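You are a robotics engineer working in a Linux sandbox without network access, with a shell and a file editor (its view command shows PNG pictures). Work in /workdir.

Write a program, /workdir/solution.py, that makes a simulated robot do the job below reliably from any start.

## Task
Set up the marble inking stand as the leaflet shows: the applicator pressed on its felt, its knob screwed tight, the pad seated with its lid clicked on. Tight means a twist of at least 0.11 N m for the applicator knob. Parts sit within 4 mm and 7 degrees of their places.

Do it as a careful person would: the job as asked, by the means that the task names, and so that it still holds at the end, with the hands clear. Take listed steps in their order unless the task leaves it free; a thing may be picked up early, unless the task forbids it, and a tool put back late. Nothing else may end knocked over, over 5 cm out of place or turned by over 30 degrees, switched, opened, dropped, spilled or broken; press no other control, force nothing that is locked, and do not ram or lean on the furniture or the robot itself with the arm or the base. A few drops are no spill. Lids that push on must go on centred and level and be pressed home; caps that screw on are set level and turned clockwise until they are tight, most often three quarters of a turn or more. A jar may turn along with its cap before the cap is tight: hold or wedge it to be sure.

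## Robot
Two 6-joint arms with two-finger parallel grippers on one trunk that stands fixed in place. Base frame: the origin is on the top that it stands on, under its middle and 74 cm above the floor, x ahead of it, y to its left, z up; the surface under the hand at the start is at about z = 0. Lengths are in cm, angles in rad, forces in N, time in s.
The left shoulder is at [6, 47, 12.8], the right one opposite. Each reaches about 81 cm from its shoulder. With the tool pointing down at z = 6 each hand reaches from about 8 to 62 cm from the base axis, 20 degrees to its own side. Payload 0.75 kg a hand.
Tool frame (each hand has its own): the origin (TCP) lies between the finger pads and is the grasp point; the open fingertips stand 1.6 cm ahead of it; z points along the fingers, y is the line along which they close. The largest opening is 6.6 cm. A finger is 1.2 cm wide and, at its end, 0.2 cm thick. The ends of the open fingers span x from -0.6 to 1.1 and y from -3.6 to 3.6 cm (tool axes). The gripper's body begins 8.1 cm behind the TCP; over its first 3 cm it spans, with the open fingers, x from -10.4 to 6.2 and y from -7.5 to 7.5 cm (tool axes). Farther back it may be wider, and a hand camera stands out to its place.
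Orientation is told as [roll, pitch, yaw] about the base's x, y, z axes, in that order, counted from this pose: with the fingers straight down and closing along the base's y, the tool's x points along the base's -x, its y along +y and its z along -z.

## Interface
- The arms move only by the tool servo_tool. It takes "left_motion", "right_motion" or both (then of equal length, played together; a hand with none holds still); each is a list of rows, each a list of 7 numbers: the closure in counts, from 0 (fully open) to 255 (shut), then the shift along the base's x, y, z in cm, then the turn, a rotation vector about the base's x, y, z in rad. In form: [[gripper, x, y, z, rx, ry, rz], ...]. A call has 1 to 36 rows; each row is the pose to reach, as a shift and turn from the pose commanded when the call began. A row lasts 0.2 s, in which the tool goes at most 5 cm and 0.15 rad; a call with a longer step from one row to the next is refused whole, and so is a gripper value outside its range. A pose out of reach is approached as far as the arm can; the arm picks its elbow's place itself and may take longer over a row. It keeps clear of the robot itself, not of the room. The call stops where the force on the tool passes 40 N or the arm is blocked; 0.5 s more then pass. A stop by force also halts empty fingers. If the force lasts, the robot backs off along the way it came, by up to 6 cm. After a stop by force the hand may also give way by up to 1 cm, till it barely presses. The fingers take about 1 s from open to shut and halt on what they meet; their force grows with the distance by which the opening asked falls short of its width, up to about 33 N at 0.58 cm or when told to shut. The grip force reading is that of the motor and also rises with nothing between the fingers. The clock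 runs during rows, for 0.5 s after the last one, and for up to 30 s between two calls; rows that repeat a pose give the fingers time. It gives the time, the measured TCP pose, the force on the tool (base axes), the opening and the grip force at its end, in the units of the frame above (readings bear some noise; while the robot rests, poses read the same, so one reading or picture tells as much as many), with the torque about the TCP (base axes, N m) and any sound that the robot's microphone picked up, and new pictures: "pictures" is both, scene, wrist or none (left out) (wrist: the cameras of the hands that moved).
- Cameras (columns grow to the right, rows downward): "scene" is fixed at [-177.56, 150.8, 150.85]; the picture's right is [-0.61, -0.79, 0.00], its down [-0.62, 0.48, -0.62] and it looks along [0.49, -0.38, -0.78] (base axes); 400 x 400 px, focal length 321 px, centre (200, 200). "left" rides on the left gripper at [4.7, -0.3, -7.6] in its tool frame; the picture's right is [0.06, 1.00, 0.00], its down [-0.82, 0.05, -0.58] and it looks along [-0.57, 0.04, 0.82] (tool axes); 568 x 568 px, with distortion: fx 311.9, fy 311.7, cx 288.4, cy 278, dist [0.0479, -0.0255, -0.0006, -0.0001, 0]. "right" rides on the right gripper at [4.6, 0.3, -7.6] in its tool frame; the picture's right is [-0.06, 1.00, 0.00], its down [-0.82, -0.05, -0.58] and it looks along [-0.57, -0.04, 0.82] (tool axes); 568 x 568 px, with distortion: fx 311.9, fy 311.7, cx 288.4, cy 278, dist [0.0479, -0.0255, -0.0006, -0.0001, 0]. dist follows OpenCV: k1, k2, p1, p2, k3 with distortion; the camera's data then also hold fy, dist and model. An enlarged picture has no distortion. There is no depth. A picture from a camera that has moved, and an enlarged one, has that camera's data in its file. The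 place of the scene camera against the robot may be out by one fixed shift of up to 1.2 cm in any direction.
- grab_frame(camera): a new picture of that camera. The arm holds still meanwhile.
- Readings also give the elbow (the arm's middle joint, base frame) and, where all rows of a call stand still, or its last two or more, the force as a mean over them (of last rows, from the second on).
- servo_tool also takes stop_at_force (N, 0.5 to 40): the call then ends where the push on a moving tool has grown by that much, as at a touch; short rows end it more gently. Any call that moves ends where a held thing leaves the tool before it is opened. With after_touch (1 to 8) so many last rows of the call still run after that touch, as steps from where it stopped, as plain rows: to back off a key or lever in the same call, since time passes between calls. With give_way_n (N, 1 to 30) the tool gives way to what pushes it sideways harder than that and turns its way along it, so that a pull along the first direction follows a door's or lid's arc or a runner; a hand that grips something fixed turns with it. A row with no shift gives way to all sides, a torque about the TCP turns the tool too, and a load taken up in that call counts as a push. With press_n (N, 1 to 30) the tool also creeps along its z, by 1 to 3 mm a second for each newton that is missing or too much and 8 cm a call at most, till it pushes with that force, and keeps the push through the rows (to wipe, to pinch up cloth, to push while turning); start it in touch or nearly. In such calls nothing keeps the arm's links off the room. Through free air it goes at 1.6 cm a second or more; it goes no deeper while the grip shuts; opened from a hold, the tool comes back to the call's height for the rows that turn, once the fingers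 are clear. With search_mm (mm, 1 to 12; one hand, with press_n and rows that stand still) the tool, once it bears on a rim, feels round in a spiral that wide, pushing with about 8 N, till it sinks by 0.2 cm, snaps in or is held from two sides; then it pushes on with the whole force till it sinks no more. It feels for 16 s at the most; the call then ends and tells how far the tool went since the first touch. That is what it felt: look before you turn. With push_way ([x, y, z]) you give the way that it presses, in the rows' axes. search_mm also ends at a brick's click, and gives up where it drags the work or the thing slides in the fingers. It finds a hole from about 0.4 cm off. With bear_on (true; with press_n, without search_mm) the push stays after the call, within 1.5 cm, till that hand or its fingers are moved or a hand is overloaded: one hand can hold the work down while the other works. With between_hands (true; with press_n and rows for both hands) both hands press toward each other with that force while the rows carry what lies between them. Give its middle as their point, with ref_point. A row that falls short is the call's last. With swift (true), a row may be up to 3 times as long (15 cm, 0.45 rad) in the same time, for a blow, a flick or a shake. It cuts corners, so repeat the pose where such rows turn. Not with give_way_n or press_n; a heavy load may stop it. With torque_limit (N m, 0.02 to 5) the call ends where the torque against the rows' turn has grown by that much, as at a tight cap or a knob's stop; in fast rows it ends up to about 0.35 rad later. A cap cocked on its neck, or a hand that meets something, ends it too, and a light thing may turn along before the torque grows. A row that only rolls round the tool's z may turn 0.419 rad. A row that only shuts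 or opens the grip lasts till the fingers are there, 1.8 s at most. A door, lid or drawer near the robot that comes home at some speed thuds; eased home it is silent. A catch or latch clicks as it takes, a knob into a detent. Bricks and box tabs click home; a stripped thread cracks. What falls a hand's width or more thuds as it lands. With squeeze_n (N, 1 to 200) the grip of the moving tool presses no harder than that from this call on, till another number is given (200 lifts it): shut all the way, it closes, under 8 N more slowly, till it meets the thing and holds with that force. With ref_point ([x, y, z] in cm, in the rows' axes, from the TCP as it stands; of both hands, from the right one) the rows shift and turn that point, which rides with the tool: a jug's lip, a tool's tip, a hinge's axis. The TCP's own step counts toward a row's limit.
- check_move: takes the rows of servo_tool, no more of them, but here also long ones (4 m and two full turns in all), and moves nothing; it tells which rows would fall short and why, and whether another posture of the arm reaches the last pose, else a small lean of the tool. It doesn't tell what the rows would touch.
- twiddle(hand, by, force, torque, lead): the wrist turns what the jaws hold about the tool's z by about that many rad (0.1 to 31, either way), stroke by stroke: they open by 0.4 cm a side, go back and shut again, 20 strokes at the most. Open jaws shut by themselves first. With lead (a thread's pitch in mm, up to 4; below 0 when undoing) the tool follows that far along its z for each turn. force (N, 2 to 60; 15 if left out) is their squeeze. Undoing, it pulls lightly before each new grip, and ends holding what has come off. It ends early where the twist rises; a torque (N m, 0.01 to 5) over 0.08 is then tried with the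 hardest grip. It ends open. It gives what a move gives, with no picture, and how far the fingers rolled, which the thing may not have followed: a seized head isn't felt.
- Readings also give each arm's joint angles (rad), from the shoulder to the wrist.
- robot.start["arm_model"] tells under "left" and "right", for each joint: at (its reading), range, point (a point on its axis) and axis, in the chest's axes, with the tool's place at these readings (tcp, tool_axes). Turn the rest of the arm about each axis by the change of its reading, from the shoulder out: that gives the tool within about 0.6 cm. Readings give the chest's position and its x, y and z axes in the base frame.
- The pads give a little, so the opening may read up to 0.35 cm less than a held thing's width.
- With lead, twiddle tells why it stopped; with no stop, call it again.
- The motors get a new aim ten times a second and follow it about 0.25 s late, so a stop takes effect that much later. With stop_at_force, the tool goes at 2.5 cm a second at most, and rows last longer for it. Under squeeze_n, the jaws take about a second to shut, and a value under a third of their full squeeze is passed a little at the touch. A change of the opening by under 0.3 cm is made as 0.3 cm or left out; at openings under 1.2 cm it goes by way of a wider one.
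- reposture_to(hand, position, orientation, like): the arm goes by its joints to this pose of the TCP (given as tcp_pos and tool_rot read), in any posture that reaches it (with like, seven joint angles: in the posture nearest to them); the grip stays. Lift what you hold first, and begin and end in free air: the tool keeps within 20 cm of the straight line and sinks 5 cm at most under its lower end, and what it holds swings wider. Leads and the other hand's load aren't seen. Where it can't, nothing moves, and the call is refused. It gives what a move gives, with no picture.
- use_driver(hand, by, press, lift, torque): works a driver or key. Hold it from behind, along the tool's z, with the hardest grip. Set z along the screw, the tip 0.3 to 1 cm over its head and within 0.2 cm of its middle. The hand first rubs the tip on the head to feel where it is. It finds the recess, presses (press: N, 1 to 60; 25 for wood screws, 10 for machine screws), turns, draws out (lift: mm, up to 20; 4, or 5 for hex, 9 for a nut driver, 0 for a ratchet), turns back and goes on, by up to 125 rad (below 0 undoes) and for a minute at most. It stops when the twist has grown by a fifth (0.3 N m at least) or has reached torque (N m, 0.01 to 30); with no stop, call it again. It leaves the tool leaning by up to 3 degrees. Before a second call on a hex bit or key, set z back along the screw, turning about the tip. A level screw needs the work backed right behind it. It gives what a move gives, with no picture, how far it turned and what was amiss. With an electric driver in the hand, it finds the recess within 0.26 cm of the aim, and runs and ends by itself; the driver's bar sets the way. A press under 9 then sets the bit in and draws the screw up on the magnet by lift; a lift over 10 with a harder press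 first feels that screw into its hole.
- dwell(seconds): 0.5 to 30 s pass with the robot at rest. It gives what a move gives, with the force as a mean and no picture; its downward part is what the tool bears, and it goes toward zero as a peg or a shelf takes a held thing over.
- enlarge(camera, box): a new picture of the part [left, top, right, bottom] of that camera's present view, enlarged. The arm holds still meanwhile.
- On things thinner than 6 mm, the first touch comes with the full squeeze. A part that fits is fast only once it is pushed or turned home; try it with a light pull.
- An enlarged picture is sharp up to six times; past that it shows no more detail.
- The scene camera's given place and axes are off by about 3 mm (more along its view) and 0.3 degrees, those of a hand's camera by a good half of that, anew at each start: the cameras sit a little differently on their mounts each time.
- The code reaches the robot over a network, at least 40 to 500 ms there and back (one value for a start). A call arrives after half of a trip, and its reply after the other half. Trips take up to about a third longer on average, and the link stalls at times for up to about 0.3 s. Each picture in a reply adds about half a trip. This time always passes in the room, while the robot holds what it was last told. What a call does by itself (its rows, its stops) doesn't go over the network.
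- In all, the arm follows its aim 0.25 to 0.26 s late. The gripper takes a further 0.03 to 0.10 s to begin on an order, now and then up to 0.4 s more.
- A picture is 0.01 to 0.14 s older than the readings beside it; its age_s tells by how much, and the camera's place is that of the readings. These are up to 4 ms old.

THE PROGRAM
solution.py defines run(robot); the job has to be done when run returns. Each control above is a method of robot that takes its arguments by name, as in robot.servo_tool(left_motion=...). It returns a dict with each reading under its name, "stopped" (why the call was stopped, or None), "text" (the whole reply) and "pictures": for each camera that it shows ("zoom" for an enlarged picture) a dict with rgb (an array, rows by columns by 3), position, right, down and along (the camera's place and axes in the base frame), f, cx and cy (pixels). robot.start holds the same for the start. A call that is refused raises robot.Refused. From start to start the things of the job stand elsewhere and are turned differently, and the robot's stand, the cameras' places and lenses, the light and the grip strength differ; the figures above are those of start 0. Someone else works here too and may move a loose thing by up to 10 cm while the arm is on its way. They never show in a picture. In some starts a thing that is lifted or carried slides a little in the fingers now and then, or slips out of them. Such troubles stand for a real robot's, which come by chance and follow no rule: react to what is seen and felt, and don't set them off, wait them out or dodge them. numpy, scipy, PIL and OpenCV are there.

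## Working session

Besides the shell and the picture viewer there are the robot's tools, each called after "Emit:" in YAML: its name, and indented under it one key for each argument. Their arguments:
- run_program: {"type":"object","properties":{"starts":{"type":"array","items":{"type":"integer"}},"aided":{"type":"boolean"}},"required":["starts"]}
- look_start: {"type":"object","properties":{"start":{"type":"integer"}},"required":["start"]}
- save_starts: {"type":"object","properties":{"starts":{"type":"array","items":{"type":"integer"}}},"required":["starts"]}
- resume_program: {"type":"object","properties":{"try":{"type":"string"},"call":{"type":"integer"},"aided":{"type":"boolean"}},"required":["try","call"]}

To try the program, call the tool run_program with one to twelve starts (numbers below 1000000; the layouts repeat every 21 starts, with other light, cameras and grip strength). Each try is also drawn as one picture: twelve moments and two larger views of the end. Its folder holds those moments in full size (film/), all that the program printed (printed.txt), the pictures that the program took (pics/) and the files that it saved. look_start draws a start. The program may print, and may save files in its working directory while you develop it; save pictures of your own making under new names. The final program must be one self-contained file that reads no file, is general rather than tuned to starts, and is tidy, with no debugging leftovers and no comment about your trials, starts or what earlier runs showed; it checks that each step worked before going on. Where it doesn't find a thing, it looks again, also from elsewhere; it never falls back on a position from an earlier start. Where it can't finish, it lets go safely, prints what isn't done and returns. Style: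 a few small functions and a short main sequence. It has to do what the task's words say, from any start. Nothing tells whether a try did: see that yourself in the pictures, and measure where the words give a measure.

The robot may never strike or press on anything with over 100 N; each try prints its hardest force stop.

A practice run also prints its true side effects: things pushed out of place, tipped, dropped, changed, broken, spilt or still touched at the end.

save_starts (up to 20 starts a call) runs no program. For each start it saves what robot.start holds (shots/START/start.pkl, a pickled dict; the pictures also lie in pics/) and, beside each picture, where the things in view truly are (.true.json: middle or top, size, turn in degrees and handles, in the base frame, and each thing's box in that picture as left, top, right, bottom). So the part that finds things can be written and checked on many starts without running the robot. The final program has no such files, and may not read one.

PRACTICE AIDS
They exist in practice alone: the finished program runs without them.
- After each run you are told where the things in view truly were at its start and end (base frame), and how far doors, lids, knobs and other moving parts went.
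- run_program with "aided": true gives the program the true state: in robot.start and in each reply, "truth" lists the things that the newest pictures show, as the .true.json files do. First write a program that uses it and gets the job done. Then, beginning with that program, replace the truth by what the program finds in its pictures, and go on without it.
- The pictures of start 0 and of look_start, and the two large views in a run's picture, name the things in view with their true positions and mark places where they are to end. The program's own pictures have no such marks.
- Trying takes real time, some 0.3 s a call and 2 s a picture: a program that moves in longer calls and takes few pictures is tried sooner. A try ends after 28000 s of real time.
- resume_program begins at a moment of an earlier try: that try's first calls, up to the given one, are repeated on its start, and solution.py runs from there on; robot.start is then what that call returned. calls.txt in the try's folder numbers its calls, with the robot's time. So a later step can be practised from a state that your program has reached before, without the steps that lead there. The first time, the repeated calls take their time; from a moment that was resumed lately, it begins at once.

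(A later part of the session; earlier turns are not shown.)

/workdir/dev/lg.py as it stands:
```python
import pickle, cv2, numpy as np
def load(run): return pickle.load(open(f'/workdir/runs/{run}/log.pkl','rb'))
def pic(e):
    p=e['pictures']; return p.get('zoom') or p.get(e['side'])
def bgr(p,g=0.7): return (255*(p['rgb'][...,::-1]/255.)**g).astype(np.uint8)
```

```bash
cd /workdir && cat src/40_arm.py src/50_find.py
```

```text
# ---------------------------------------------------------------- the arms

LEFT, RIGHT = 1, -1
UPPER_ARM, FOREARM, WRIST, CRANK, STRETCH = 30.59, 30.0, 20.0, 0.1974, 59.8
JOINT_RANGE = np.array([[-3.05, -1.815, 0.035, -3.05, 0.15, -3.05], [3.05, 1.22, 3.107, 3.05, 2.2, 3.05]])

# Balls (x, y, z, radius in the tool frame) that cover the hand and its open fingers.
HAND_BODY = np.array([[-8, 0, -12.5, 3.2], [4.7, 0, -7.8, 1.9], [0, 6, -9.5, 2.2], [0, -6, -9.5, 2.2],
                      [0, 0, -15, 4.5], [0, 0, -22, 4.5]])
FINGERS = np.array([[x, side * y, z, radius] for side in (-1, 1)
                    for x, y, z, radius in [(0.4, 2.6, 0.3, 0.8), (0.2, 3.3, -1.8, 1.5), (0, 3.9, -4.5, 2.3)]])
FINGERTIP, WIDEST = shift(0.42, 0, 1.58), 6.6
CLEAR_HEIGHT, SWOOP, TOUCH = 13.5, 4.5, 5


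def shoulder(side):
    return np.array([6.0, 47.0 * side, 12.8])


def tool_pose(side, joints):
    """Forward kinematics; joints are swing, shoulder, elbow, and the wrist's roll, bend and roll."""
    swing, lift, elbow, roll, bend, spin = joints
    return (shift(*shoulder(side)) @ turn(z=swing) @ turn(y=lift + CRANK) @ shift(z=UPPER_ARM) @ turn(y=elbow - CRANK)
            @ shift(z=FOREARM) @ turn(z=roll) @ turn(y=bend) @ turn(z=spin) @ shift(z=WRIST))


def joints_for(side, pose):
    x, y, z = place(pose, [0, 0, -WRIST]) - shoulder(side)
    span = np.clip(math.hypot(x, y, z), 5, STRETCH)
    slope, swing = math.atan2(math.hypot(x, y), z), math.atan2(y, x)
    upper = slope - math.acos((UPPER_ARM ** 2 + span ** 2 - FOREARM ** 2) / (2 * UPPER_ARM * span))
    fore = slope + math.acos((FOREARM ** 2 + span ** 2 - UPPER_ARM ** 2) / (2 * FOREARM * span))
    wrist = Rotation.from_matrix(between(turn(z=swing) @ turn(y=fore), pose)[:3, :3]).as_euler("ZYZ")
    return np.array([swing, upper - CRANK, fore - upper + CRANK, *wrist])


def within_reach(side, pose):
    return tool_pose(side, np.clip(joints_for(side, pose), *JOINT_RANGE))


def clearance(side, pose):
    """Room to spare in cm from the joints' ends, the table, the robot's trunk and shoulder, and the room's sides."""
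    joints = joints_for(side, pose)
    body, radii = place(pose, HAND_BODY[:, :3]), HAND_BODY[:, 3]
    elbow_y = shoulder(side)[1] + UPPER_ARM * math.sin(joints[1] + CRANK) * math.sin(joints[0])
    spare = [15 * min((joints - JOINT_RANGE[0]).min(), (JOINT_RANGE[1] - joints).min()), 6 * (joints[4] - 0.15),
             STRETCH + 0.7 - np.linalg.norm(place(pose, [0, 0, -WRIST]) - shoulder(side)),
             56 - abs(elbow_y), (body[:, 2] - radii).min() - 0.7]
    for x, y, top, radius in [(0, 0, 9, 5), (0, 0, 200, 3), (6, 47 * side, 6, 10), (6, 47 * side, 24, 6)]:
        sideways, above = np.hypot(body[:, 0] - x, body[:, 1] - y) - radius, body[:, 2] - top
        spare.append((np.hypot(np.maximum(sideways, 0), np.maximum(above, 0)) - radii).min())
    return min(spare)


def gap_to(shape, pose, tool):
    """Distance from the hand and its fingers to the box round a thing."""
    balls, points = np.vstack([HAND_BODY, FINGERS]), shape.points
    centres = place(between(pose, tool), balls[:, :3])
    return (np.linalg.norm(centres - np.clip(centres, points.min(axis=0), points.max(axis=0)), axis=1) - balls[:, 3]).min()


def joint_path(side, start, end):
    a, b = joints_for(side, start), joints_for(side, end)
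    count = math.ceil(max(np.abs(b - a).sum() / 0.13, np.abs(b - a)[:3].sum() / 0.07, 1))
    return [tool_pose(side, joints) for joints in np.linspace(a, b, count + 1)[1:]]


def straight_path(start, end, step):
    move = end[:3, 3] - start[:3, 3]
    twist = as_step(between(start, end))[3:]
    count = math.ceil(max(np.linalg.norm(move) / step, np.linalg.norm(twist) / 0.12, 1))
    return [shift(*move * part) @ start @ turn(*twist * part) for part in np.linspace(0, 1, count + 1)[1:]]


class Trouble(Exception):
    """A step went wrong and has to be tried again."""


class Lost(Trouble):
    """A thing is not where it was last seen."""


class Hand:
    """One arm with its gripper and camera. Its poses are those that the arm reads, good only near each other."""

    def __init__(self, robot, side):
        self.robot, self.side, self.name = robot, side, "left" if side == LEFT else "right"
        self.reading, self.closure, self.sounds = robot.start, 0, ""
        self.aim, self.rest = self.pose, shift(24, 30 * side, 22) @ DOWN
        self.mount = self.nominal_mount = between(self.pose, camera_pose(robot.start["pictures"][self.name]))
        self.table = self.stand = self.load = self.held = self.pinched = None

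    @property
    def pose(self):
        pose = shift(*self.reading[self.name + "_tcp_pos"])
        pose[:3, :3] = Rotation.from_euler("xyz", self.reading[self.name + "_tool_rot"]).as_matrix()
        return pose @ DOWN

    @property
    def width(self):
        return self.reading[self.name + "_gripper_width"]

    @property
    def push(self):
        return self.reading[self.name + "_wrist_force"][2]

    @property
    def twist(self):
        return -self.pose[:3, 2] @ self.reading[self.name + "_moment"]

    def follow(self, poses, **options):
        """Command the poses row by row. A stop is trouble, unless it was asked for by a torque limit."""
        for first in range(0, len(poses), 36):
            batch = [within_reach(self.side, pose) for pose in poses[first:first + 36]]
            rows = [[self.closure, *(pose[:3, 3] - self.aim[:3, 3]).round(4).tolist(),
                     *as_step(pose @ np.linalg.inv(self.aim))[3:].round(5).tolist()] for pose in batch]
            self.reading = self.robot.servo_tool(**{self.name + "_motion": rows}, pictures="none", **options)
            self.sounds += str(self.reading.get("heard") or "")
            self.aim = self.pose if self.reading["stopped"] or "out of reach" in self.reading["text"] else batch[-1]
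            if self.reading["stopped"] and "torque_limit" in options:
                return
            if self.reading["stopped"]:
                raise Trouble(f"the {self.name} arm was stopped: {self.reading['stopped']}")

    def move(self, *poses, step=1.5):
        self.follow([row for a, b in zip((self.aim, *poses), poses) for row in straight_path(a, b, step)] + [poses[-1]])

    def travel(self, pose, height=CLEAR_HEIGHT):
        """Swing to a pose at a safe height, by way of the rest pose if the direct way is tight."""
        start, end = (shift(z=max(0, height - tool[2, 3])) @ tool for tool in (self.aim, pose))
        rest = joints_for(self.side, self.rest)[:5]
        detour = [start, *(tool_pose(self.side, [*rest, joints_for(self.side, tool)[5]]) for tool in (start, end)), end]
        ways = [[row for a, b in zip(stops, stops[1:]) for row in joint_path(self.side, a, b)]
                for stops in ([start, end], detour)]
        way = max(ways, key=lambda rows: min(1, *(clearance(self.side, row) for row in rows)))
        self.follow(straight_path(self.aim, start, 2) + [shift(z=max(0, height - row[2, 3])) @ row for row in way]
                    + straight_path(end, pose, 2) + [pose])

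    def swoop(self, pose, back=UP):
        """Come to a pose from well back, so that the joints' friction holds them the same way each time.

        Most of what the tool then misses by is taken off later commands, unless it has touched something.
        """
        start = shift(*SWOOP * back) @ pose
        self.follow(straight_path(self.aim, start, 1.5) + [start] + straight_path(start, pose, 0.6) + [pose])
        if self.push < TOUCH:
            self.aim = self.aim @ offset(0.7 * as_step(between(self.aim, self.pose)))

    def ease_off(self):
        for _ in range(8):
            if self.push > TOUCH - 1:
                self.move(shift(z=0.25) @ self.aim)

    def grip(self, width, **options):
        self.closure = round(255 * (1 - min(width / WIDEST, 1)))
        self.follow([self.aim] * 3, **options)

    def pinch(self, width, squeeze=200):
        """Shut the fingers on something of a known width."""
        self.pinched = width
        self.grip(0, squeeze_n=squeeze)
        if not self.holds:
            raise Trouble("the fingers missed")

    @property
    def holds(self):
        return self.closure == 255 and abs(self.width - self.pinched) < 0.55

    def release(self):
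        self.ease_off()
        self.load = None
        self.grip(self.width + 1.5, squeeze_n=200)
        self.move(self.aim @ shift(z=-7), step=1.0)
        self.grip(WIDEST)

    def look(self):
        shot = self.robot.grab_frame(camera=self.name)["pictures"][self.name]
        tool = camera_pose(shot) @ np.linalg.inv(self.nominal_mount)
        return Picture(shot, tool, tool @ self.mount, self.width, self.table)

    def calibrate(self):
        """Learn the table's colour, and from the open fingers where the camera really sits."""
        picture = self.look()
        picture.hidden = picture.border
        fingers = Shape("fingers", DARK, (), [finger(self.width, side) for side in (-1, 1)])
        seen = fit(picture, fingers, picture.tool, (0.2, 0.2, 0.2, 0.002, 0.002, 0.002))
        self.mount, self.table = between(seen.pose, picture.camera), picture.table


# ---------------------------------------------------------------- finding things

SURVEY_VIEWS, SURVEY_HEIGHT = [(27, 25), (10, 25)], 32


class Bench:
    """The two hands, where each thing was last seen, and the parts that sit on the stand (in its frame)."""

    def __init__(self, robot):
        self.hands = [Hand(robot, LEFT), Hand(robot, RIGHT)]
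        self.known, self.seated, self.view = {}, {}, None
        self.troubles, self.random = 0, np.random.default_rng(0)

    def on_stand(self, stand):
        return [(shape, stand @ pose) for shape, pose in self.seated.items() if shape is not FELT]

    def choose(self, options, merit):
        """The best of the options; after trouble also near-best ones, so that a retry differs."""
        return max(options, key=lambda option: merit(option) + 0.3 * min(self.troubles, 3) * self.random.random())


def survey(bench):
    """Look over the whole table with both hands and note roughly where the loose things lie."""
    pictures = []
    for hand in bench.hands:
        for x, y in SURVEY_VIEWS + min(bench.troubles, 1) * bench.random.uniform(-4, 3, (2, 2)):
            hand.travel(shift(x, y * hand.side, SURVEY_HEIGHT) @ turn(y=0.2) @ DOWN)
            if hand.table is None:
                hand.calibrate()
            pictures.append(hand.look())
        hand.travel(hand.rest)
    grid = level_grid((12, 0, 1.7), (28, 52))
    allowed = (np.hypot(grid[..., 0], grid[..., 1]) > 8) & (np.hypot(grid[..., 0] - 6, abs(grid[..., 1]) - 47) > 10.5)
    for shape in (STAND, LID, PAD, BLOCK, FELT, KNOB):
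        if shape not in bench.seated:
            score, flat = max((spot(picture, shape, grid, allowed) for picture in pictures), key=lambda found: found[0])
            bench.known[shape] = shift(z=-1.5) @ flat
            allowed &= (abs(place(np.linalg.inv(flat), grid)[..., :2]) > np.array(shape.size[:2]) / 2 + 1.2).any(axis=-1)


def reach_ahead(tool):
    """How far the hand comes toward the foot of the leaflet, which leans away from the robot."""
    return (place(tool, HAND_BODY[:, :3]) @ [1, 0, -0.4] + HAND_BODY[:, 3]).max()


def comfort(hand, *tools):
    """How well tool poses suit the arm: room to spare first, then a hand that stays near and little wrist roll."""
    room = min(clearance(hand.side, tool) for tool in tools)
    ahead = max(reach_ahead(tool) for tool in tools)
    return 2 * min(room, 2) - 0.5 * max(0, ahead - 28) - 0.1 * abs(joints_for(hand.side, tools[0])[5])


def suitability(bench, hand, tool):
    """Comfort at a working pose and on the way in, less a penalty for crowding the stand and the parts on it."""
    way = [tool, tool @ shift(z=-3.5), tool @ shift(z=-7)]
    gaps = [gap_to(shape, pose, near) - 0.7 for shape, pose in bench.on_stand(hand.stand) for near in way]
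    return comfort(hand, *way) + 5 * min(0, gap_to(STAND, hand.stand, tool), *gaps)


def middle(shape, pose):
    return place(pose, [0, 0, KNOB_MIDDLE if shape is KNOB else 0])


def doubt(shape, cm):
    """The spread of a pose that is known to about so many cm."""
    return np.array([1, 1, 1, 0.2, 0.2, 1e-3 if shape is KNOB else 0.15]) * cm


def look_over(bench, hand, point, headings, height):
    views = [shift(*point[:2], 1) @ turn(z=angle) @ turn(roll, pitch) @ DOWN @ shift(1.5, 0, -height)
             for angle, pitch, roll in product(headings, (0, 0.3, -0.3), (0, 0.3, -0.3))]
    hand.travel(bench.choose(views, lambda view: comfort(hand, view) - 3 * lean(view @ DOWN)))
    return hand.look()


def study_stand(bench, hand):
    """Find the stand from right above it, as this hand reads it."""
    pose = bench.known[STAND]
    for _ in range(3):
        picture = bench.view = look_over(bench, hand, pose[:3, 3], heading(pose) + np.array([0.5, -0.5]) * math.pi, 14)
        guesses = [pose, best_fit(find(picture, STAND, pose[:3, 3], 12)).pose]
        seen = best_fit(fit(picture, STAND, guess @ flip, (0.5, 0.5, 0.5, 0.05, 0.05, 0.05), bench.on_stand(guess @ flip))
                        for guess in guesses for flip in (np.eye(4), HALF_TURN))
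        if seen.support < 0.7:
            break
        pose = hand.stand = bench.known[STAND] = seen.pose
        if np.linalg.norm(between(picture.tool, pose)[:2, 3] - [-1.5, 0]) < 3:
            return
    raise Lost("the stand is not to be seen")


def track_stand(bench, hand, picture, cm=0.3, also_behind=()):
    """Renew the stand's pose from a picture that shows part of it."""
    behind = bench.on_stand(hand.stand) + list(also_behind)
    seen = refit(picture, STAND, hand.stand, np.array([1, 1, 1, 0.04, 0.04, 0.06]) * cm, behind)
    if seen.support < 0.6:
        raise Trouble("the stand is not where it was")
    hand.stand = bench.known[STAND] = seen.pose


def over_stand(hand, shape, pose):
    return (abs(middle(shape, between(hand.stand, pose))[:2]) < np.array(STAND.size[:2]) / 2 - 1).all()


def plausible(hand, picture, shape, pose):
    """Whether a fitted part has its own tone and does not sink into the stand or the table."""
    lowest = place(between(hand.stand, pose), shape.points)[:, 2].min()
    return lowest > (POCKET_FLOOR - 0.7 if over_stand(hand, shape, pose) else -3) and fills(picture, shape, pose)


def locate(bench, hand, shape):
    """Find a part from right above it: where it was last seen, round about there, or else on the stand."""
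    pose, elsewhere = bench.known[shape], [hand.stand]
    pockets = place(hand.stand, [[SMALL_POCKET, 0, 0], [LARGE_POCKET, 0, 0]])
    for _ in range(5):
        point, seen = middle(shape, pose), Fit(pose)
        headings = np.arange(8) * math.pi / 4 if shape is KNOB else heading(pose) + np.array([0, math.pi])
        picture = look_over(bench, hand, point, headings, 12)
        for reach, avoid in ((4, ()), (13, pockets), (13, ())):
            if seen.support < 0.75:
                fits = find(picture, shape, point, reach, avoid)
                seen = best_fit([seen] + [found for found in fits if plausible(hand, picture, shape, found.pose)])
        if seen.support > 0.55:
            pose = bench.known[shape] = seen.pose
            if seen.shown > 0.85 and np.linalg.norm((middle(shape, pose) - point)[:2]) < 2.5:
                return pose
        elif elsewhere:
            pose = elsewhere.pop()
        else:
            break
    raise Lost(f"the {shape.name} is not to be found")
```

```bash
cd /workdir && cat src/60_handle.py src/70_knob.py src/80_job.py
```

```text
# ---------------------------------------------------------------- taking

@dataclass
class Handling:
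    """How a part is held and put in; lengths in cm."""
    seat: np.ndarray    # its place in the stand's frame
    tips: float         # height of the fingertips over its underside
    rim: float          # height over the seat at which it can first catch on something
    play: float         # how closely it has to be lined up
    asides: list        # steps (tool axes) that show it against a plain background over its seat
    squeeze: float = 200
    press: tuple = ()


HANDLING = {
    FELT: Handling(shift(SMALL_POCKET, 0, POCKET_FLOOR), -0.1, 0.65, 0.08, [], squeeze=10),
    BLOCK: Handling(shift(SMALL_POCKET, 0, POCKET_FLOOR + 0.3), 0.8, 0.4, 0.055, [(0.8, 0)], press=(22,)),
    KNOB: Handling(shift(SMALL_POCKET, 0, POCKET_FLOOR + 0.3 + BLOCK_TOP), 1.65, 0.3, 0.06, [(0, 5), (0, -5)]),
    PAD: Handling(shift(LARGE_POCKET, 0, POCKET_FLOOR), 0.85, 0.65, 0.055, [(1.0, 0)]),
    LID: Handling(shift(LARGE_POCKET, 0, POCKET_FLOOR + PAD_SHOULDER), 0.45, 0.65, 0.06, [(1.2, 0)], press=(18, 28)),
}


def flat_grasps(shape):
    """Tool poses in a flat part's frame. The felt may also be taken near an end, or by its ends."""
    spots = [(0, -0.4)] + (shape is FELT) * [(0, 1.8), (0, -1.8), (0.5, 0), (0.5, 1), (0.5, -1)]
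    return [turn(z=(across + flip) * math.pi) @ shift(along, 0, HANDLING[shape].tips) @ turn(y=pitch) @ DOWN
            @ np.linalg.inv(FINGERTIP)
            for (across, along), flip, pitch in product(spots, (0, 1), (0, 0.15, -0.15, 0.3, -0.3, 0.45, -0.45))]


def width_of(shape, grasp):
    return np.ptp(shape.points @ grasp[:3, 1])


def grasp_merit(bench, hand, shape, pose, grasp):
    """A good grasp suits the arm, is upright and central, and keeps both fingertips high."""
    tool, width = pose @ grasp, width_of(shape, grasp)
    tips = place(tool @ FINGERTIP, [[0, side * (width / 2 + 0.6), 0] for side in (-1, 1)])
    return (suitability(bench, hand, tool) + 0.5 * min(0, clearance(hand.side, tool @ shift(z=-7 - SWOOP)))
            - 3 * lean(tool @ DOWN) + 4 * tips[:, 2].min() - 0.4 * (width + np.linalg.norm((grasp @ FINGERTIP)[:2, 3])))


def seize(bench, hand, shape, pose, grasps, later_merit=lambda grasp: 0):
    """Close in on a part while watching it, and grip it."""
    grasp = bench.choose(grasps, lambda option: grasp_merit(bench, hand, shape, pose, option) + later_merit(option))
    hand.travel(pose @ grasp @ shift(z=-7 - SWOOP))
    for back, cm in ((7, 0.7), (3.5, 0.4), (0.7, 0.2), (0.7, 0.2), (0.7, 0.2)):
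        if back == 3.5:
            hand.grip(width_of(shape, grasp) + 2)
        hand.swoop(pose @ grasp @ shift(z=-back), -(pose @ grasp)[:3, 2])
        picture = hand.look()
        seen = refit(picture, shape, pose, doubt(shape, cm))
        if seen.support < 0.45 or not fills(picture, shape, seen.pose):
            raise Trouble(f"the {shape.name} has moved")
        pose = bench.known[shape] = seen.pose
        miss = between(pose @ grasp, picture.tool)[:3, 3]
        if back < 1 and abs(miss[:2]).max() < 0.15:
            break
    hand.move(hand.aim @ shift(z=-miss[2]), step=0.3)
    hand.ease_off()
    hand.pinch(width_of(shape, grasp), HANDLING[shape].squeeze)
    hand.load, hand.held = shape, between(hand.pose, pose)


def lift(hand):
    hand.move(shift(z=5) @ hand.aim)
    check_hold(hand, 0.3)


def check_hold(hand, cm):
    """See how the part now sits in the fingers."""
    shape, picture = hand.load, hand.look()
    seen = fit(picture, shape, picture.tool @ hand.held, doubt(shape, cm))
    if seen.support < 0.65:
        seen = best_fit([seen, fit(picture, shape, picture.tool @ hand.held, doubt(shape, 0.8))])
    if seen.support < 0.45 or not hand.holds:
        raise Trouble(f"the {shape.name} has slipped in the fingers")
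    hand.held = between(picture.tool, seen.pose)


# ---------------------------------------------------------------- placing

HOVER = 0.25


def tool_at(hand, goal):
    """The tool pose that brings the held part to a pose in the stand's frame."""
    return hand.stand @ goal @ np.linalg.inv(hand.held)


def carry(bench, hand, tool):
    """Travel no higher than it takes to clear what stands on the table."""
    tops = [place(pose, shape.points)[:, 2].max() for shape, pose in bench.seated.items()]
    hand.travel(tool, max([4, *tops]) + 5.5)


def miss_of(bench, hand, goal, cm=0.3):
    """Look at the stand and tell by how much the held part misses a pose in its frame."""
    picture = hand.look()
    track_stand(bench, hand, picture, cm, [(hand.load, picture.tool @ hand.held)])
    return as_step(between(hand.stand @ goal, picture.tool @ hand.held))


def hover_height(hand):
    """How high over its seat the held part, and the fingertips beside it, are just clear of the rim."""
    tips = place(between(hand.held, FINGERTIP), list(product((-0.5, 0.5), (-2, 2), [0])))
    return HANDLING[hand.load].rim + HOVER - min(0, tips[:, 2].min())


def line_up(bench, hand, seat, slack):
    """Let the held part hover just over its seat; tells whether it is closely enough in line to go in."""
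    shape, how = hand.load, HANDLING[hand.load]
    above = shift(z=SWOOP + 1) @ tool_at(hand, seat)
    if how.asides:
        hand.move(above, max((above @ shift(*step) for step in how.asides), key=lambda tool: comfort(hand, tool)))
        check_hold(hand, 0.2)
    for attempt, extra in enumerate((1.5, 0, 0, 0, 0, 0)):
        hover = shift(z=hover_height(hand) + extra) @ seat
        hand.swoop(tool_at(hand, hover), hand.stand[:3, 2])
        miss = miss_of(bench, hand, hover, 0.5 if extra else 0.3)
        sideways = abs(miss[:2]) + (shape is not KNOB) * abs(miss[5]) * np.array(shape.size[1::-1]) / 2
        if not extra and sideways.max() < how.play + slack + 0.005 * attempt and abs(miss[2]) < HOVER:
            return True
    return False


def insert(bench, hand, seat, depth):
    """Lower the held part into its seat until it stands no higher than depth over it; the felt is let drop."""
    carry(bench, hand, shift(z=SWOOP + 1) @ tool_at(hand, seat))
    slack = 0
    for _ in range(6):
        if not line_up(bench, hand, seat, slack):
            slack += 0.02
        elif hand.load is FELT:
            return
        else:
            hand.move(shift(*-(hover_height(hand) + 0.2) * hand.stand[:3, 2]) @ hand.aim, step=0.4)
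            if miss_of(bench, hand, seat)[2] < depth:
                return
    raise Trouble(f"the {hand.load.name} would not go in")


def press(bench, hand, shape):
    """Press a part home: the block with a firm push, the lid until it clicks."""
    for force in HANDLING[shape].press:
        hand.follow([hand.aim] * 12, press_n=force)
        clicked = any(sound in either.sounds for either in bench.hands for sound in ("snap", "click"))
        if clicked if shape is LID else hand.push > 0.6 * force:
            return
    if HANDLING[shape].press:
        raise Trouble(f"the {shape.name} did not go home")


def seats(shape):
    return [HANDLING[shape].seat @ flip for flip in (np.eye(4), HALF_TURN)]


def seat_taken(bench, hand, picture, shape):
    """The seat in which the picture shows a flat part to sit, or None."""
    cover = [(other, pose) for other, pose in bench.on_stand(hand.stand) if other is KNOB]
    for seat in seats(shape)[:2 if shape is LID else 1]:
        seen = refit(picture, shape, hand.stand @ seat, doubt(shape, 0.2), cover)
        miss = as_step(between(hand.stand @ seat, seen.pose))
        if (seen.support > 0.62 and np.linalg.norm(miss[:2]) < 0.35 and -0.6 < miss[2] < 0.35
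                and np.linalg.norm(miss[3:]) < 0.08 and fills(picture, shape, seen.pose)):
            return seat
    return None


def inspect(bench, hand, shape):
    """See that a flat part sits in its seat now that the hand has let go."""
    picture, seat = hand.look(), HANDLING[shape].seat
    bench.known[shape] = hand.stand @ seat
    track_stand(bench, hand, picture, also_behind=[(shape, hand.stand @ seat)] * (shape is not FELT))
    if seat_taken(bench, hand, picture, shape) is None:
        raise Trouble(f"the {shape.name} does not sit in its place")
    bench.seated[shape] = seat


def fit_flat(bench, hand, shape):
    """Felt, block, pad or lid: take it, put it in with the camera over the stand's near end, press, let go."""

    def seat_merit(seat, grasp):
        tool = hand.stand @ seat @ grasp
        return suitability(bench, hand, tool) + np.sign(seat[0, 3]) * (seat @ grasp)[0, 0]

    bench.seated.pop(shape, None)
    seat = seat_taken(bench, hand, bench.view, shape) if bench.troubles else None
    if seat is None:
        seize(bench, hand, shape, locate(bench, hand, shape), flat_grasps(shape),
              lambda grasp: max(seat_merit(seat, grasp) for seat in seats(shape)))
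        lift(hand)
        seat = max(seats(shape), key=lambda option: seat_merit(option, np.linalg.inv(hand.held)))
        insert(bench, hand, seat, 0.7 if shape is LID else 0.25)
    elif HANDLING[shape].press:
        seize(bench, hand, shape, hand.stand @ seat, flat_grasps(shape))
    if hand.load:
        press(bench, hand, shape)
        hand.release()
    inspect(bench, hand, shape)


# ---------------------------------------------------------------- the knob

SPINS = [turn(z=angle) for angle in np.arange(24) * math.pi / 12]
THREAD, PITCH = 0.65, 0.1
TIGHT, ROLL_FRICTION = 0.16, 0.04


def side_grasps(slants, flips=(0,)):
    """Tool poses on the head of a lying knob; the tool leans toward the knob's top by a slant."""
    return [shift(z=KNOB_HEAD) @ turn(z=roll) @ turn(y=slant - math.pi / 2) @ turn(z=flip) @ DOWN
            @ shift(z=0.75 - abs(roll)) @ np.linalg.inv(FINGERTIP)
            for slant, flip, roll in product(slants, flips, (0, 0.2, -0.2))]


def top_grasp(spin=0.0):
    return shift(z=HANDLING[KNOB].tips + FINGERTIP[2, 3]) @ turn(z=spin) @ DOWN


def set_down(bench, hand, goal):
    """Put the held knob down at a pose in the stand's frame."""
    carry(bench, hand, shift(z=SWOOP + 1.5) @ tool_at(hand, goal) @ shift(z=-7))
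    for back, cm in ((7, 0.8), (3, 0.4), (0, 0.3)):
        if back != 3:
            check_hold(hand, 0.2)
        hand.swoop(shift(z=1.2) @ tool_at(hand, goal) @ shift(z=-back))
        miss = miss_of(bench, hand, goal, cm)
    hand.move(shift(z=-(goal[:3, :3] @ miss[:3])[2] - 0.1) @ hand.aim, step=0.4)
    hand.release()
    bench.known[KNOB] = hand.stand @ goal


def turn_knob_up(bench, hand, pose):
    """Stand the lying knob up in the empty large pocket; if it lies awkwardly, first lay it there a better way."""
    floor, steep = HANDLING[PAD].seat, side_grasps((0.7, 0.6, 0.8))
    layings = [(goal, suitability(bench, hand, hand.stand @ goal @ steep[0]))
               for goal in (floor @ spin @ ON_ITS_SIDE for spin in SPINS)]
    if max(suitability(bench, hand, pose @ grasp) for grasp in steep) > max(merit for _, merit in layings) - 2.5:
        grasps, goals = steep, [(floor @ spin, 0) for spin in SPINS]
    else:
        grasps, goals = side_grasps((0, 0.2, 0.4, -0.2, -0.4), (0, math.pi)), layings
    seize(bench, hand, KNOB, pose, grasps)
    lift(hand)
    goal, _ = bench.choose(goals, lambda option: suitability(bench, hand, tool_at(hand, option[0])) + option[1])
    set_down(bench, hand, goal)


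def stand_knob_up(bench, hand, shape):
    """Leave the knob standing upright, and give its pose."""
    bench.seated.pop(shape, None)
    for turns_left in (3, 2, 1, 0):
        pose = locate(bench, hand, shape)
        if lean(pose) < 0.6:
            if over_stand(hand, shape, pose):
                bench.seated[shape] = between(hand.stand, pose)
            return pose
        if turns_left:
            turn_knob_up(bench, hand, pose)
    raise Trouble("the knob does not stand up")


def rolled(hand, tool, spin):
    """The tool pose with the wrist rolled to an angle."""
    return tool @ turn(z=spin - joints_for(hand.side, tool)[5])


def free_roll(hand):
    """First and last angle of the longest stretch over which the wrist has room to roll over the stud."""
    tool = hand.stand @ HANDLING[KNOB].seat @ top_grasp()
    spins = np.arange(-2.8, 2.85, 0.1)
    rooms = np.array([min(clearance(hand.side, rolled(hand, tool, spin)), 32 - reach_ahead(rolled(hand, tool, spin)))
                      for spin in spins])
    free = groupby(zip(spins, rooms >= min(1, np.percentile(rooms, 70))), key=lambda pair: pair[1])
    stretch = max((list(group) for ok, group in free if ok), key=len)
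    return stretch[0][0], stretch[-1][0]


def steady_twist(hand):
    readings = [hand.twist]
    for _ in range(4):
        hand.follow([hand.aim])
        readings.append(hand.twist)
    return np.mean(readings)


def tighten(hand, friction):
    """Turn on in small steps until the twist is well over what counts as tight; tells whether it got there."""
    for _ in range(14):
        twist = steady_twist(hand) - friction
        if twist > TIGHT:
            break
        hand.follow([hand.aim @ turn(z=0.04)])
    return twist > 0.85 * TIGHT


def screw(bench, hand):
    """Turn the knob that stands on the stud, stroke by stroke, until it is tight."""
    seat, (first, last) = HANDLING[KNOB].seat, free_roll(hand)
    frictions, height = [ROLL_FRICTION], between(seat, bench.seated[KNOB])[2, 3]
    while height > -3 * PITCH:
        pose = shift(z=max(0, height)) @ seat
        if not hand.holds:
            hand.travel(shift(z=SWOOP) @ rolled(hand, hand.stand @ pose @ top_grasp(), first), 0)
            if len(frictions) == 1:
                track_stand(bench, hand, hand.look(), 0.8)
            hand.swoop(rolled(hand, hand.stand @ pose @ top_grasp(), first), hand.stand[:3, 2])
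            del bench.seated[KNOB]
            hand.pinch(KNOB.size[1])
        bench.seated[KNOB] = pose
        stroke = max(last - 0.6, (first + last) / 2) - joints_for(hand.side, hand.aim)[5]
        hand.follow([shift(z=-0.2 * part) @ hand.aim @ turn(z=stroke * part)
                     for part in np.linspace(0, 1, math.ceil(stroke / 0.14) + 1)[1:]], torque_limit=0.1)
        friction = np.median(frictions)
        if (hand.reading["stopped"] or hand.twist - friction > 0.08) and tighten(hand, friction):
            return
        frictions.append(hand.twist)
        height -= PITCH * stroke / (2 * math.pi)
        hand.grip(KNOB.size[1] + 1.7)
    del bench.seated[KNOB]
    raise Trouble("the knob does not get tight")


def on_stud(bench):
    return KNOB in bench.seated and np.linalg.norm(between(HANDLING[KNOB].seat, bench.seated[KNOB])[:3, 3]) < 1.2


def fit_knob(bench, hand, shape):
    """Set the upright knob on the block's stud and screw it tight."""
    seat = HANDLING[shape].seat
    if bench.troubles and not on_stud(bench) and seat_taken(bench, hand, bench.view, BLOCK) is None:
        fit_flat(bench, hand, BLOCK)
    if not on_stud(bench):
        pose = stand_knob_up(bench, hand, shape)
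    if not on_stud(bench):
        bench.seated.pop(shape, None)
        upright = hand.stand @ shift(*between(hand.stand, pose)[:3, 3])
        seize(bench, hand, shape, upright, [top_grasp(k * math.pi / 4) for k in range(8)])
        lift(hand)
        start = between(hand.stand, rolled(hand, tool_at(hand, seat), free_roll(hand)[0]) @ hand.held)
        insert(bench, hand, seat @ shift(z=THREAD) @ turn(z=heading(start)), 0.16)
        hand.load, bench.known[shape], bench.seated[shape] = None, hand.stand @ seat, seat @ shift(z=THREAD)
    screw(bench, hand)
    hand.release()
    bench.seated[shape] = seat
    inspect(bench, hand, BLOCK)


# ---------------------------------------------------------------- the job

STEPS = [(FELT, fit_flat, "the felt laid in the small pocket"),
         (KNOB, stand_knob_up, "the knob stood up ready"),
         (BLOCK, fit_flat, "the applicator pressed on its felt"),
         (KNOB, fit_knob, "the knob screwed tight"),
         (PAD, fit_flat, "the pad seated in the large pocket"),
         (LID, fit_flat, "the lid clicked on")]
ATTEMPTS = 8


def let_go(bench, hand):
    """After trouble: put back what the hand still holds, or note where it was lost, and draw the hand back."""
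    if hand.load and hand.holds:
        tool = bench.known[hand.load] @ np.linalg.inv(hand.held)
        carry(bench, hand, shift(z=SWOOP) @ tool)
        hand.swoop(shift(z=0.2) @ tool)
    elif hand.load:
        bench.known[hand.load] = shift(*hand.pose[:2, 3], 1) @ turn(z=heading(hand.pose))
    hand.release()


def nearer_first(bench, shape):
    """The hands, the one first that has to stretch less for a part and its seat."""
    points = np.array([bench.known[shape][:2, 3], (bench.known[STAND] @ HANDLING[shape].seat)[:2, 3]])
    return sorted(bench.hands, key=lambda hand: np.linalg.norm(points - shoulder(hand.side)[:2], axis=1).max())


def persist(robot, bench, shape, step):
    """Do one step with the nearer hand, trying again after trouble; tells whether it got done."""
    lost = not bench.known
    for bench.troubles in range(ATTEMPTS):
        try:
            for hand in bench.hands:
                if hand.closure:
                    let_go(bench, hand)
            if lost:
                survey(bench)
            hand, other = nearer_first(bench, shape)
            if not np.allclose(other.aim, other.rest, atol=0.01):
                other.travel(other.rest)
            if hand.stand is None or bench.troubles:
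                study_stand(bench, hand)
            step(bench, hand, shape)
            return True
        except (Trouble, robot.Refused) as trouble:
            print(f"{shape.name}: {trouble}")
            lost = isinstance(trouble, Lost) or not bench.known
    return False


def run(robot):
    bench, undone = Bench(robot), list(STEPS)
    while undone and persist(robot, bench, *undone[0][:2]):
        undone.pop(0)
    for hand in bench.hands:
        with suppress(Trouble, robot.Refused):
            if hand.closure:
                let_go(bench, hand)
            hand.travel(hand.rest)
    print("Not done: " + ", ".join(text for *_, text in undone) if undone else "The inking stand is set up.")
```

```bash
cd /workdir && cat dev/hooks.py dev/show.py /tmp/a2.py dev/ed.py; grep -h SLOW runs/022_*/out.txt | head
```

```text
# ---------------------------------------------------------------- DEV HOOKS
import pickle, traceback, builtins, time
np.set_printoptions(precision=2, suppress=True, linewidth=200)
LOG, EVENTS, OUT, T0, WATCHDOG = [], [], open("out.txt", "w"), time.time(), 1500
def say(*a): builtins.print(f"[{len(LOG)}]", *a, file=OUT, flush=True)
def print(*a): say("PRINT", *a); builtins.print(f"[{len(LOG)}]", *[str(x)[:150] for x in a])
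class Spy:
    def __init__(s, robot): s.robot, s.start, s.Refused, s.n = robot, robot.start, robot.Refused, 0; s.last_truth = []
    def __getattr__(s, name):
        def call(**kw):
            if time.time() - T0 > WATCHDOG: raise KeyboardInterrupt("watchdog")
            t = time.time(); r = getattr(s.robot, name)(**kw); s.n += 1; wall = time.time() - t
            if wall > 25: say("  SLOW", name, round(wall), [f.name for f in traceback.extract_stack(limit=5)[:4]])
            if "out of reach" in r.get("text", ""): say("  REACH", r["text"][r["text"].index("out of reach"):][50:150].split("\n")[0])
            if r.get('pictures') and 'truth' in r: s.last_truth = r['truth']
            LOG.append({"wall": wall, "call": name, "n": s.n, "args": kw, **{k: v for k, v in r.items() if k != "pictures"}})
            if r.get('heard') or r.get('stopped'): say("  HEARD", r.get('heard'), "STOP", r.get('stopped'))
            return r
        return call
def _truth(hand, shape):
    for t in hand.robot.last_truth:
        if shape.name == t["name"].split()[-1]: return t
def _rel(hand, shape):
    t, s = _truth(hand, shape), _truth(hand, STAND)
    if not t or not s: return None
    p = (turn(z=-math.radians(s['yaw']))[:3, :3] @ (np.array(t['centre']) - [*s['centre'][:2], 0]))
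    p[2] -= t['size'][2] / 2
    return np.r_[(p - HANDLING[shape].seat[:3, 3]) * 10, (t['yaw'] - s['yaw'] + 90) % 180 - 90, t['tilt']]
MM = np.array([10, 10, 10, 57.3, 57.3, 57.3])
def f1(a): return None if a is None else np.round(a, 1)
_look = Hand.look
def _spy_look(self):
    p = _look(self); p.n = self.robot.n
    LOG[-1].update(pic=dict(jpg=cv2.imencode('.jpg', p.rgb, [cv2.IMWRITE_JPEG_QUALITY, 97, cv2.IMWRITE_JPEG_SAMPLING_FACTOR, cv2.IMWRITE_JPEG_SAMPLING_FACTOR_444])[1], lens=p.lens, tool=p.tool, camera=p.camera, table=p.table, width=self.width), fits=[], side=self.name,
                   by=traceback.extract_stack(limit=3)[1].name, load=self.load and self.load.name, held=self.held)
    p.entry = LOG[-1]; self.last_picture = p
    return p
Hand.look = _spy_look
def _log_fit(fn, label):
    def wrapped(picture, shape, guess, spread, *a, **k):
        r = f = fn(picture, shape, guess, spread, *a, **k)
        if label == "find": f = best_fit(r)
        by = traceback.extract_stack(limit=2)[0].name
        if hasattr(picture, "entry") and shape.name != "fingers" and by not in ("refit", "find", "<listcomp>"):
            picture.entry["fits"].append((shape.name, guess, spread, f.pose, f.support, f.shown, by, [(s.name, p) for s, p in a[0]] if a and label != 'find' else []))
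            if by == "seize": say("   take", shape.name, "moved", f1(as_step(between(guess, f.pose)) * MM), f"su {f.support:.2f}/{f.shown:.2f}", "at", f1(between(picture.tool, f.pose)[:3, 3] * 10))
            if by == "locate": say("  locate", shape.name, spread, f1(middle(shape, f.pose)), "lean", round(math.degrees(lean(f.pose))), f"su {f.support:.2f}/{f.shown:.2f}", [(t['centre'], t['tilt']) for t in picture.entry.get('truth', []) if t['name'].split()[-1] == shape.name])
        return r
    return wrapped
fit, refit, find = _log_fit(fit, 'fit'), _log_fit(refit, 'refit'), _log_fit(find, 'find')
def _last(hand, name):
    return max((f for f in hand.last_picture.entry['fits'] if f[0] == name), key=lambda f: f[4] * f[5], default=None)
def _wrap(name):
    def deco(after):
        fn = globals()[name]
        def wrapped(*a, **k):
            r = None
            try:
                r = fn(*a, **k); return r
            finally:
                try: after(r, *a, **k)
                except Exception as e: say("hook", name, repr(e))
        globals()[name] = wrapped
    return deco
@_wrap('miss_of')
def _(r, bench, hand, goal, cm=0):
    s = _last(hand, 'stand'); shape = hand.load; by = traceback.extract_stack(limit=3)[0].name
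    est = as_step(between(hand.stand @ HANDLING[shape].seat, hand.last_picture.tool @ hand.held)) * MM
    tr = _rel(hand, shape)
    EVENTS.append(dict(kind=by, n=len(LOG), shape=shape.name, est=est, truth=tr, tool=between(hand.stand, hand.last_picture.tool), support=s[4]))
    say("  ", by, f1(None if r is None else r * MM), f"st {s[4]:.2f}/{s[5]:.2f}", "est", f1(est[:3]), "true", f1(tr), "Fz", hand.push)
@_wrap('check_hold')
def _(r, hand, cm):
    s = _last(hand, hand.load.name); d = as_step(between(s[1], s[3])) * MM
    if cm > 0.25 or abs(d[:3]).max() > 1 or abs(d[3:]).max() > 2 or s[4] < 0.7: say("   hold", hand.load.name, f1(d), f"su {s[4]:.2f}/{s[5]:.2f}", "w", hand.width, "tips", f1(between(hand.held, FINGERTIP)[:3, 3] * 10))
@_wrap('study_stand')
def _(r, bench, hand):
    s = _last(hand, 'stand'); say("stand", hand.name, hand.stand is not None and f1(as_step(hand.stand)), s and f"{s[4]:.2f}/{s[5]:.2f}")
@_wrap('seat_taken')
def _(r, bench, hand, picture, shape):
    s = max((f for f in picture.entry['fits'] if f[0] == shape.name), key=lambda f: f[4] * f[5])
    est = as_step(between(hand.stand @ HANDLING[shape].seat, s[3])) * MM
    tr = _rel(hand, shape)
    EVENTS.append(dict(kind='inspect', n=len(LOG), shape=shape.name, est=est, truth=tr, tool=between(hand.stand, picture.tool), support=s[4]))
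    say("INSPECT", shape.name, r is not None, f1(est[:3]), "tilt", round(math.degrees(lean(between(hand.stand, s[3]))), 1), f"su {s[4]:.2f}/{s[5]:.2f}", "true", f1(tr))
@_wrap('press')
def _(r, bench, hand, shape):
    if HANDLING[shape].press: say("  press", hand.reading[hand.name + "_wrist_force"], hand.sounds)
@_wrap('seize')
def _(r, bench, hand, shape, *a):
    say("  seize", shape.name, hand.name, "lean", round(math.degrees(lean(hand.pose @ DOWN))), "w", hand.width, "Fz", hand.push, hand.load and f1(between(hand.held, FINGERTIP)[:3, 3] * 10))
@_wrap('locate')
def _(r, bench, hand, shape):
    t = _truth(hand, shape)
    say("  LOCATED", shape.name, r is not None and (f1(middle(shape, r)), round(math.degrees(lean(r)))), t and (t['centre'], t['tilt']))
@_wrap('steady_twist')
def _(r, hand): say("   twist", round(r, 3), "q7", round(joints_for(hand.side, hand.pose)[5], 2))
@_wrap('survey')
def _(r, bench): say("survey", {s.name: f1(p[:2, 3]).tolist() for s, p in bench.known.items()})
_follow = Hand.follow
def _spy_follow(self, poses, **options):
    room = min(clearance(self.side, p) for p in poses)
    if room < 0.3: say("   ROOM", round(room, 1), traceback.extract_stack(limit=4)[0].name, traceback.extract_stack(limit=4)[1].name)
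    _follow(self, poses, **options)
    if 'torque_limit' in options: say("   stroke", len(poses), "Mz", round(self.twist, 2), "Fz", self.push, "w", self.width, "at", f1(between(self.stand @ HANDLING[KNOB].seat, self.pose)[:3, 3] * 10))
Hand.follow = _spy_follow
_run = run
def run(robot):
    t0 = time.time()
    try:
        _run(Spy(robot))
    except BaseException:
        say(traceback.format_exc()); builtins.print(traceback.format_exc()[-600:])
    finally:
        say("real time", round(time.time() - t0), "cpu", round(time.process_time()), "robot", LOG and next((e["t"] for e in LOG[::-1] if "t" in e), 0))
        pickle.dump(LOG, open("log.pkl", "wb")); pickle.dump(EVENTS, open("events.pkl", "wb"))
"""show.py RUN [n ...]: montage of logged pictures with the last fit of each shape drawn in"""
import sys; sys.path.insert(0,'/workdir/dev')
from dv import *
SH={s.name:s for s in NAMES.values()}
def P(e):
    d=e['pic']; p=Picture.__new__(Picture); p.rgb,p.lens,p.tool,p.camera,p.table=(d['rgb'] if 'rgb' in d else cv2.imdecode(d['jpg'],1)),d['lens'],d['tool'],d['camera'],d['table']
    p.smooth=cv2.GaussianBlur(p.rgb.astype(np.float32),(0,0),0.7)+20; p.log=np.log(p.smooth)
    p.border=np.ones(p.rgb.shape[:2],bool); p.border[3:-3,3:-3]=False
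    p.hidden=p.border|p.mask([p.finger_outline(d['width'],s) for s in (-1,1)],4); return p
def entries(run): return [e for e in load(run) if 'pic' in e]
def best(e):
    B={}
    for name,g,sp,pose,su,sh,by,*_ in e['fits']:
        if name not in B or su*sh>B[name][1]*B[name][2]: B[name]=(pose,su,sh)
    return B
if __name__=='__main__':
    E=entries(sys.argv[1]); a=sys.argv[2:]
    opt=dict(x.split('=') for x in a if '=' in x); ns=[x for x in a if '=' not in x]
    if not ns: print([(e['n'],''.join(k[0:2] for k in best(e))) for e in E]); sys.exit()
    want=[n for x in ns for n in (range(int(x.split('-')[0]),int(x.split('-')[1])+1) if '-' in x else [int(x)])]
    size=int(opt.get('size',430)); crop=tuple(map(float,opt['crop'].split(','))) if 'crop' in opt else (284,284,284)
    ims=[]
    for e in E:
        if e['n'] not in want: continue
        B=best(e) if 'raw' not in opt else {}
        ims.append(label(overlay(P(e),[(SH[k],v[0]) for k,v in B.items()],crop=crop,size=size),f"{e['n']} "+' '.join(f'{k} {v[1]:.2f}' for k,v in B.items())))
    mont(ims,'/tmp/m.png',int(opt.get('cols',1300//size)))
import sys; sys.path.insert(0,'/workdir/dev')
from lg import load
import numpy as np
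run,a,b=sys.argv[1],int(sys.argv[2]),int(sys.argv[3])
L=load(run)
for e in L[a-1:b]:
    if e['call']!='servo_tool': print(e['n'],e['call'],e.get('by','')); continue
    s='left' if 'left_motion' in e['args'] else 'right'
    rows=e['args'][s+'_motion']
    print(e['n'],s[0],len(rows),np.round(rows[-1],2).tolist(),e.get(s+'_tcp_pos'),e.get(s+'_tool_rot'),'F',e.get(s+'_wrist_force'),'w',e.get(s+'_gripper_width'),e.get(s+'_grasp_force'),'q',e.get(s+'_joint angles') if len(sys.argv)>4 else '')
def sub(p,a,b):
    import glob
    p=glob.glob(f'/workdir/src/{p}*')[0] if p[0].isdigit() else '/workdir/'+p
    s=open(p).read(); assert s.count(a)==1,(p,a,s.count(a)); open(p,'w').write(s.replace(a,b))
def between_marks(p,a,b,new):
    import glob
    p=glob.glob(f'/workdir/src/{p}*')[0] if p[0].isdigit() else '/workdir/'+p
    s=open(p).read(); i=s.index(a); j=s.index(b,i+1) if b else len(s); open(p,'w').write(s[:i]+new+s[j:])
```

```bash
cd /workdir && grep -v "  take\|hold" runs/022_start5/out.txt | cut -c1-170 | head -50; tail -1 runs/022_start*/out.txt
```

```text
[12] survey {'stand': [20.4, -2.3], 'lid': [20.0, -17.0], 'pad': [3.9, -16.6], 'block': [22.1, 31.3], 'felt': [7.8, 21.5], 'knob': [13.4, 30.3]}
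[14] stand left [21.9 -1.7 -0.   0.   0.   2.7] 1.00/0.95
[16]   locate felt 4 [ 8.3 21.7  1.3] lean 1 su 1.00/1.00 [([8.5, 21.4, 1.8], 0)]
[16]   LOCATED felt (array([ 8.3, 21.7,  1.3]), 1) ([8.5, 21.4, 1.8], 0)
[26]   seize felt left lean 1 w 3.34 Fz 3.0 [ 5.1  0.7 -1. ]
[32]    line_up [-2.5 -1.  -4.6  0.6  0.4  0.2] st 0.92/0.55 est [ 2.5  1.  21. ] true [ 2.6  0.4 21.   0.   0. ] Fz 2.6
[34]    line_up [-1.2 -0.3 -0.4  0.3  0.1 -0.2] st 0.90/0.62 est [ 1.2  0.3 10.3] true [ 0.8 -0.3 11.   0.   0. ] Fz 2.0
[36]    line_up [-1.2  0.1 -0.7  0.4  0.1 -0.2] st 0.91/0.62 est [ 1.2 -0.1 10. ] true [ 0.8 -0.3 10.   0.   0. ] Fz 1.9
[38]    line_up [-0.  -0.3 -0.6  0.2 -0.  -0.2] st 0.90/0.62 est [ 0.   0.3 10.1] true [-0.2 -0.7 10.   0.   0. ] Fz 1.2
[42] INSPECT felt True [ 0.5  0.2 -1.9] tilt 0.3 su 1.00/1.00 true [-0.2 -0.7 -0.   0.   0. ]
[45]   locate knob 4 [13.5 30.5  1.9] lean 82 su 0.98/1.00 [([13.9, 30.2, 2.2], 90)]
[45]   LOCATED knob (array([13.5, 30.5,  1.9]), 82) ([13.9, 30.2, 2.2], 90)
[51]   REACH w 9 (row 9: the arm would meet the robot's body; short by 0.6 cm and 0.0 rad)
[53]   REACH w 7 (row 7: the arm would meet the robot's body; short by 0.3 cm and 0.0 rad)
[55]   REACH w 2 (row 2: the arm would meet the robot's body; short by 0.5 cm and 0.0 rad)
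[57]   seize knob left lean 36 w 0.0 Fz 1.2 None
[57] PRINT knob: the fingers missed
[63] stand left [21.9 -1.7 -0.   0.   0.   2.7] 1.00/0.88
[65]   locate knob 4 [13.6 30.7  1.9] lean 85 su 0.97/1.00 [([13.9, 30.2, 2.2], 90)]
[65]   LOCATED knob (array([13.6, 30.7,  1.9]), 85) ([13.9, 30.2, 2.2], 90)
[71]   REACH w 9 (row 9: the arm would meet the robot's body; short by 0.7 cm and 0.0 rad)
[73]   REACH w 2 (row 2: the arm would meet the robot's body; short by 0.5 cm and 0.0 rad)
[75]   seize knob left lean 34 w 0.0 Fz -0.4 None
[75] PRINT knob: the fingers missed
[81] stand left [21.9 -1.7 -0.   0.   0.   2.7] 1.00/0.88
[84]   locate knob 4 [13.4 30.2  1.9] lean 95 su 0.99/1.00 [([13.9, 30.2, 2.2], 90)]
[84]   LOCATED knob (array([13.4, 30.2,  1.9]), 95) ([13.9, 30.2, 2.2], 90)
[90]   REACH w 7 (row 7: the arm would meet the robot's body; short by 0.6 cm and 0.0 rad)
[92]   REACH w 5 (row 5: the arm would meet the robot's body; short by 0.7 cm and 0.0 rad)
[94]   REACH w 1 (row 1: the arm would meet the robot's body; short by 0.3 cm and 0.0 rad)
[96]   seize knob left lean 38 w 0.0 Fz 2.2 None
[96] PRINT knob: the fingers missed
[102] stand left [21.9 -1.7  0.   0.   0.   2.7] 1.00/0.88
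[105]   locate knob 4 [13.8 30.3  2.4] lean 89 su 0.94/1.00 [([13.9, 30.2, 2.2], 90)]
[105]   LOCATED knob (array([13.8, 30.3,  2.4]), 89) ([13.9, 30.2, 2.2], 90)
[111]   REACH w 7 (row 7: the arm would meet the robot's body; short by 0.6 cm and 0.0 rad)
[113]   REACH w 6 (row 6: the arm would meet the robot's body; short by 0.6 cm and 0.0 rad)
[115]   REACH w 5 (row 5: the arm would meet the robot's body; short by 0.5 cm and 0.0 rad)
[117]   REACH w 2 (row 2: the arm would meet the robot's body; short by 0.6 cm and 0.0 rad)
[119]   seize knob left lean 38 w 0.0 Fz 0.4 None
[119] PRINT knob: the fingers missed
[125] stand left [21.9 -1.8  0.   0.  -0.   2.7] 1.00/0.92
[128]   locate knob 4 [13.5 30.5  1.8] lean 81 su 0.94/1.00 [([13.9, 30.2, 2.2], 90)]
[128]   LOCATED knob (array([13.5, 30.5,  1.8]), 81) ([13.9, 30.2, 2.2], 90)
[134]   REACH w 9 (row 9: the arm would meet the robot's body; short by 0.7 cm and 0.0 rad)
[136]   REACH w 7 (row 7: the arm would meet the robot's body; short by 0.6 cm and 0.0 rad)
[138]   REACH w 7 (row 7: the arm would meet the robot's body; short by 0.4 cm and 0.0 rad)
[140]   REACH w 2 (row 2: the arm would meet the robot's body; short by 0.5 cm and 0.0 rad)
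[142]   seize knob left lean 37 w 0.0 Fz 0.4 None
[142] PRINT knob: the fingers missedtail: option used in invalid context -- 1
```

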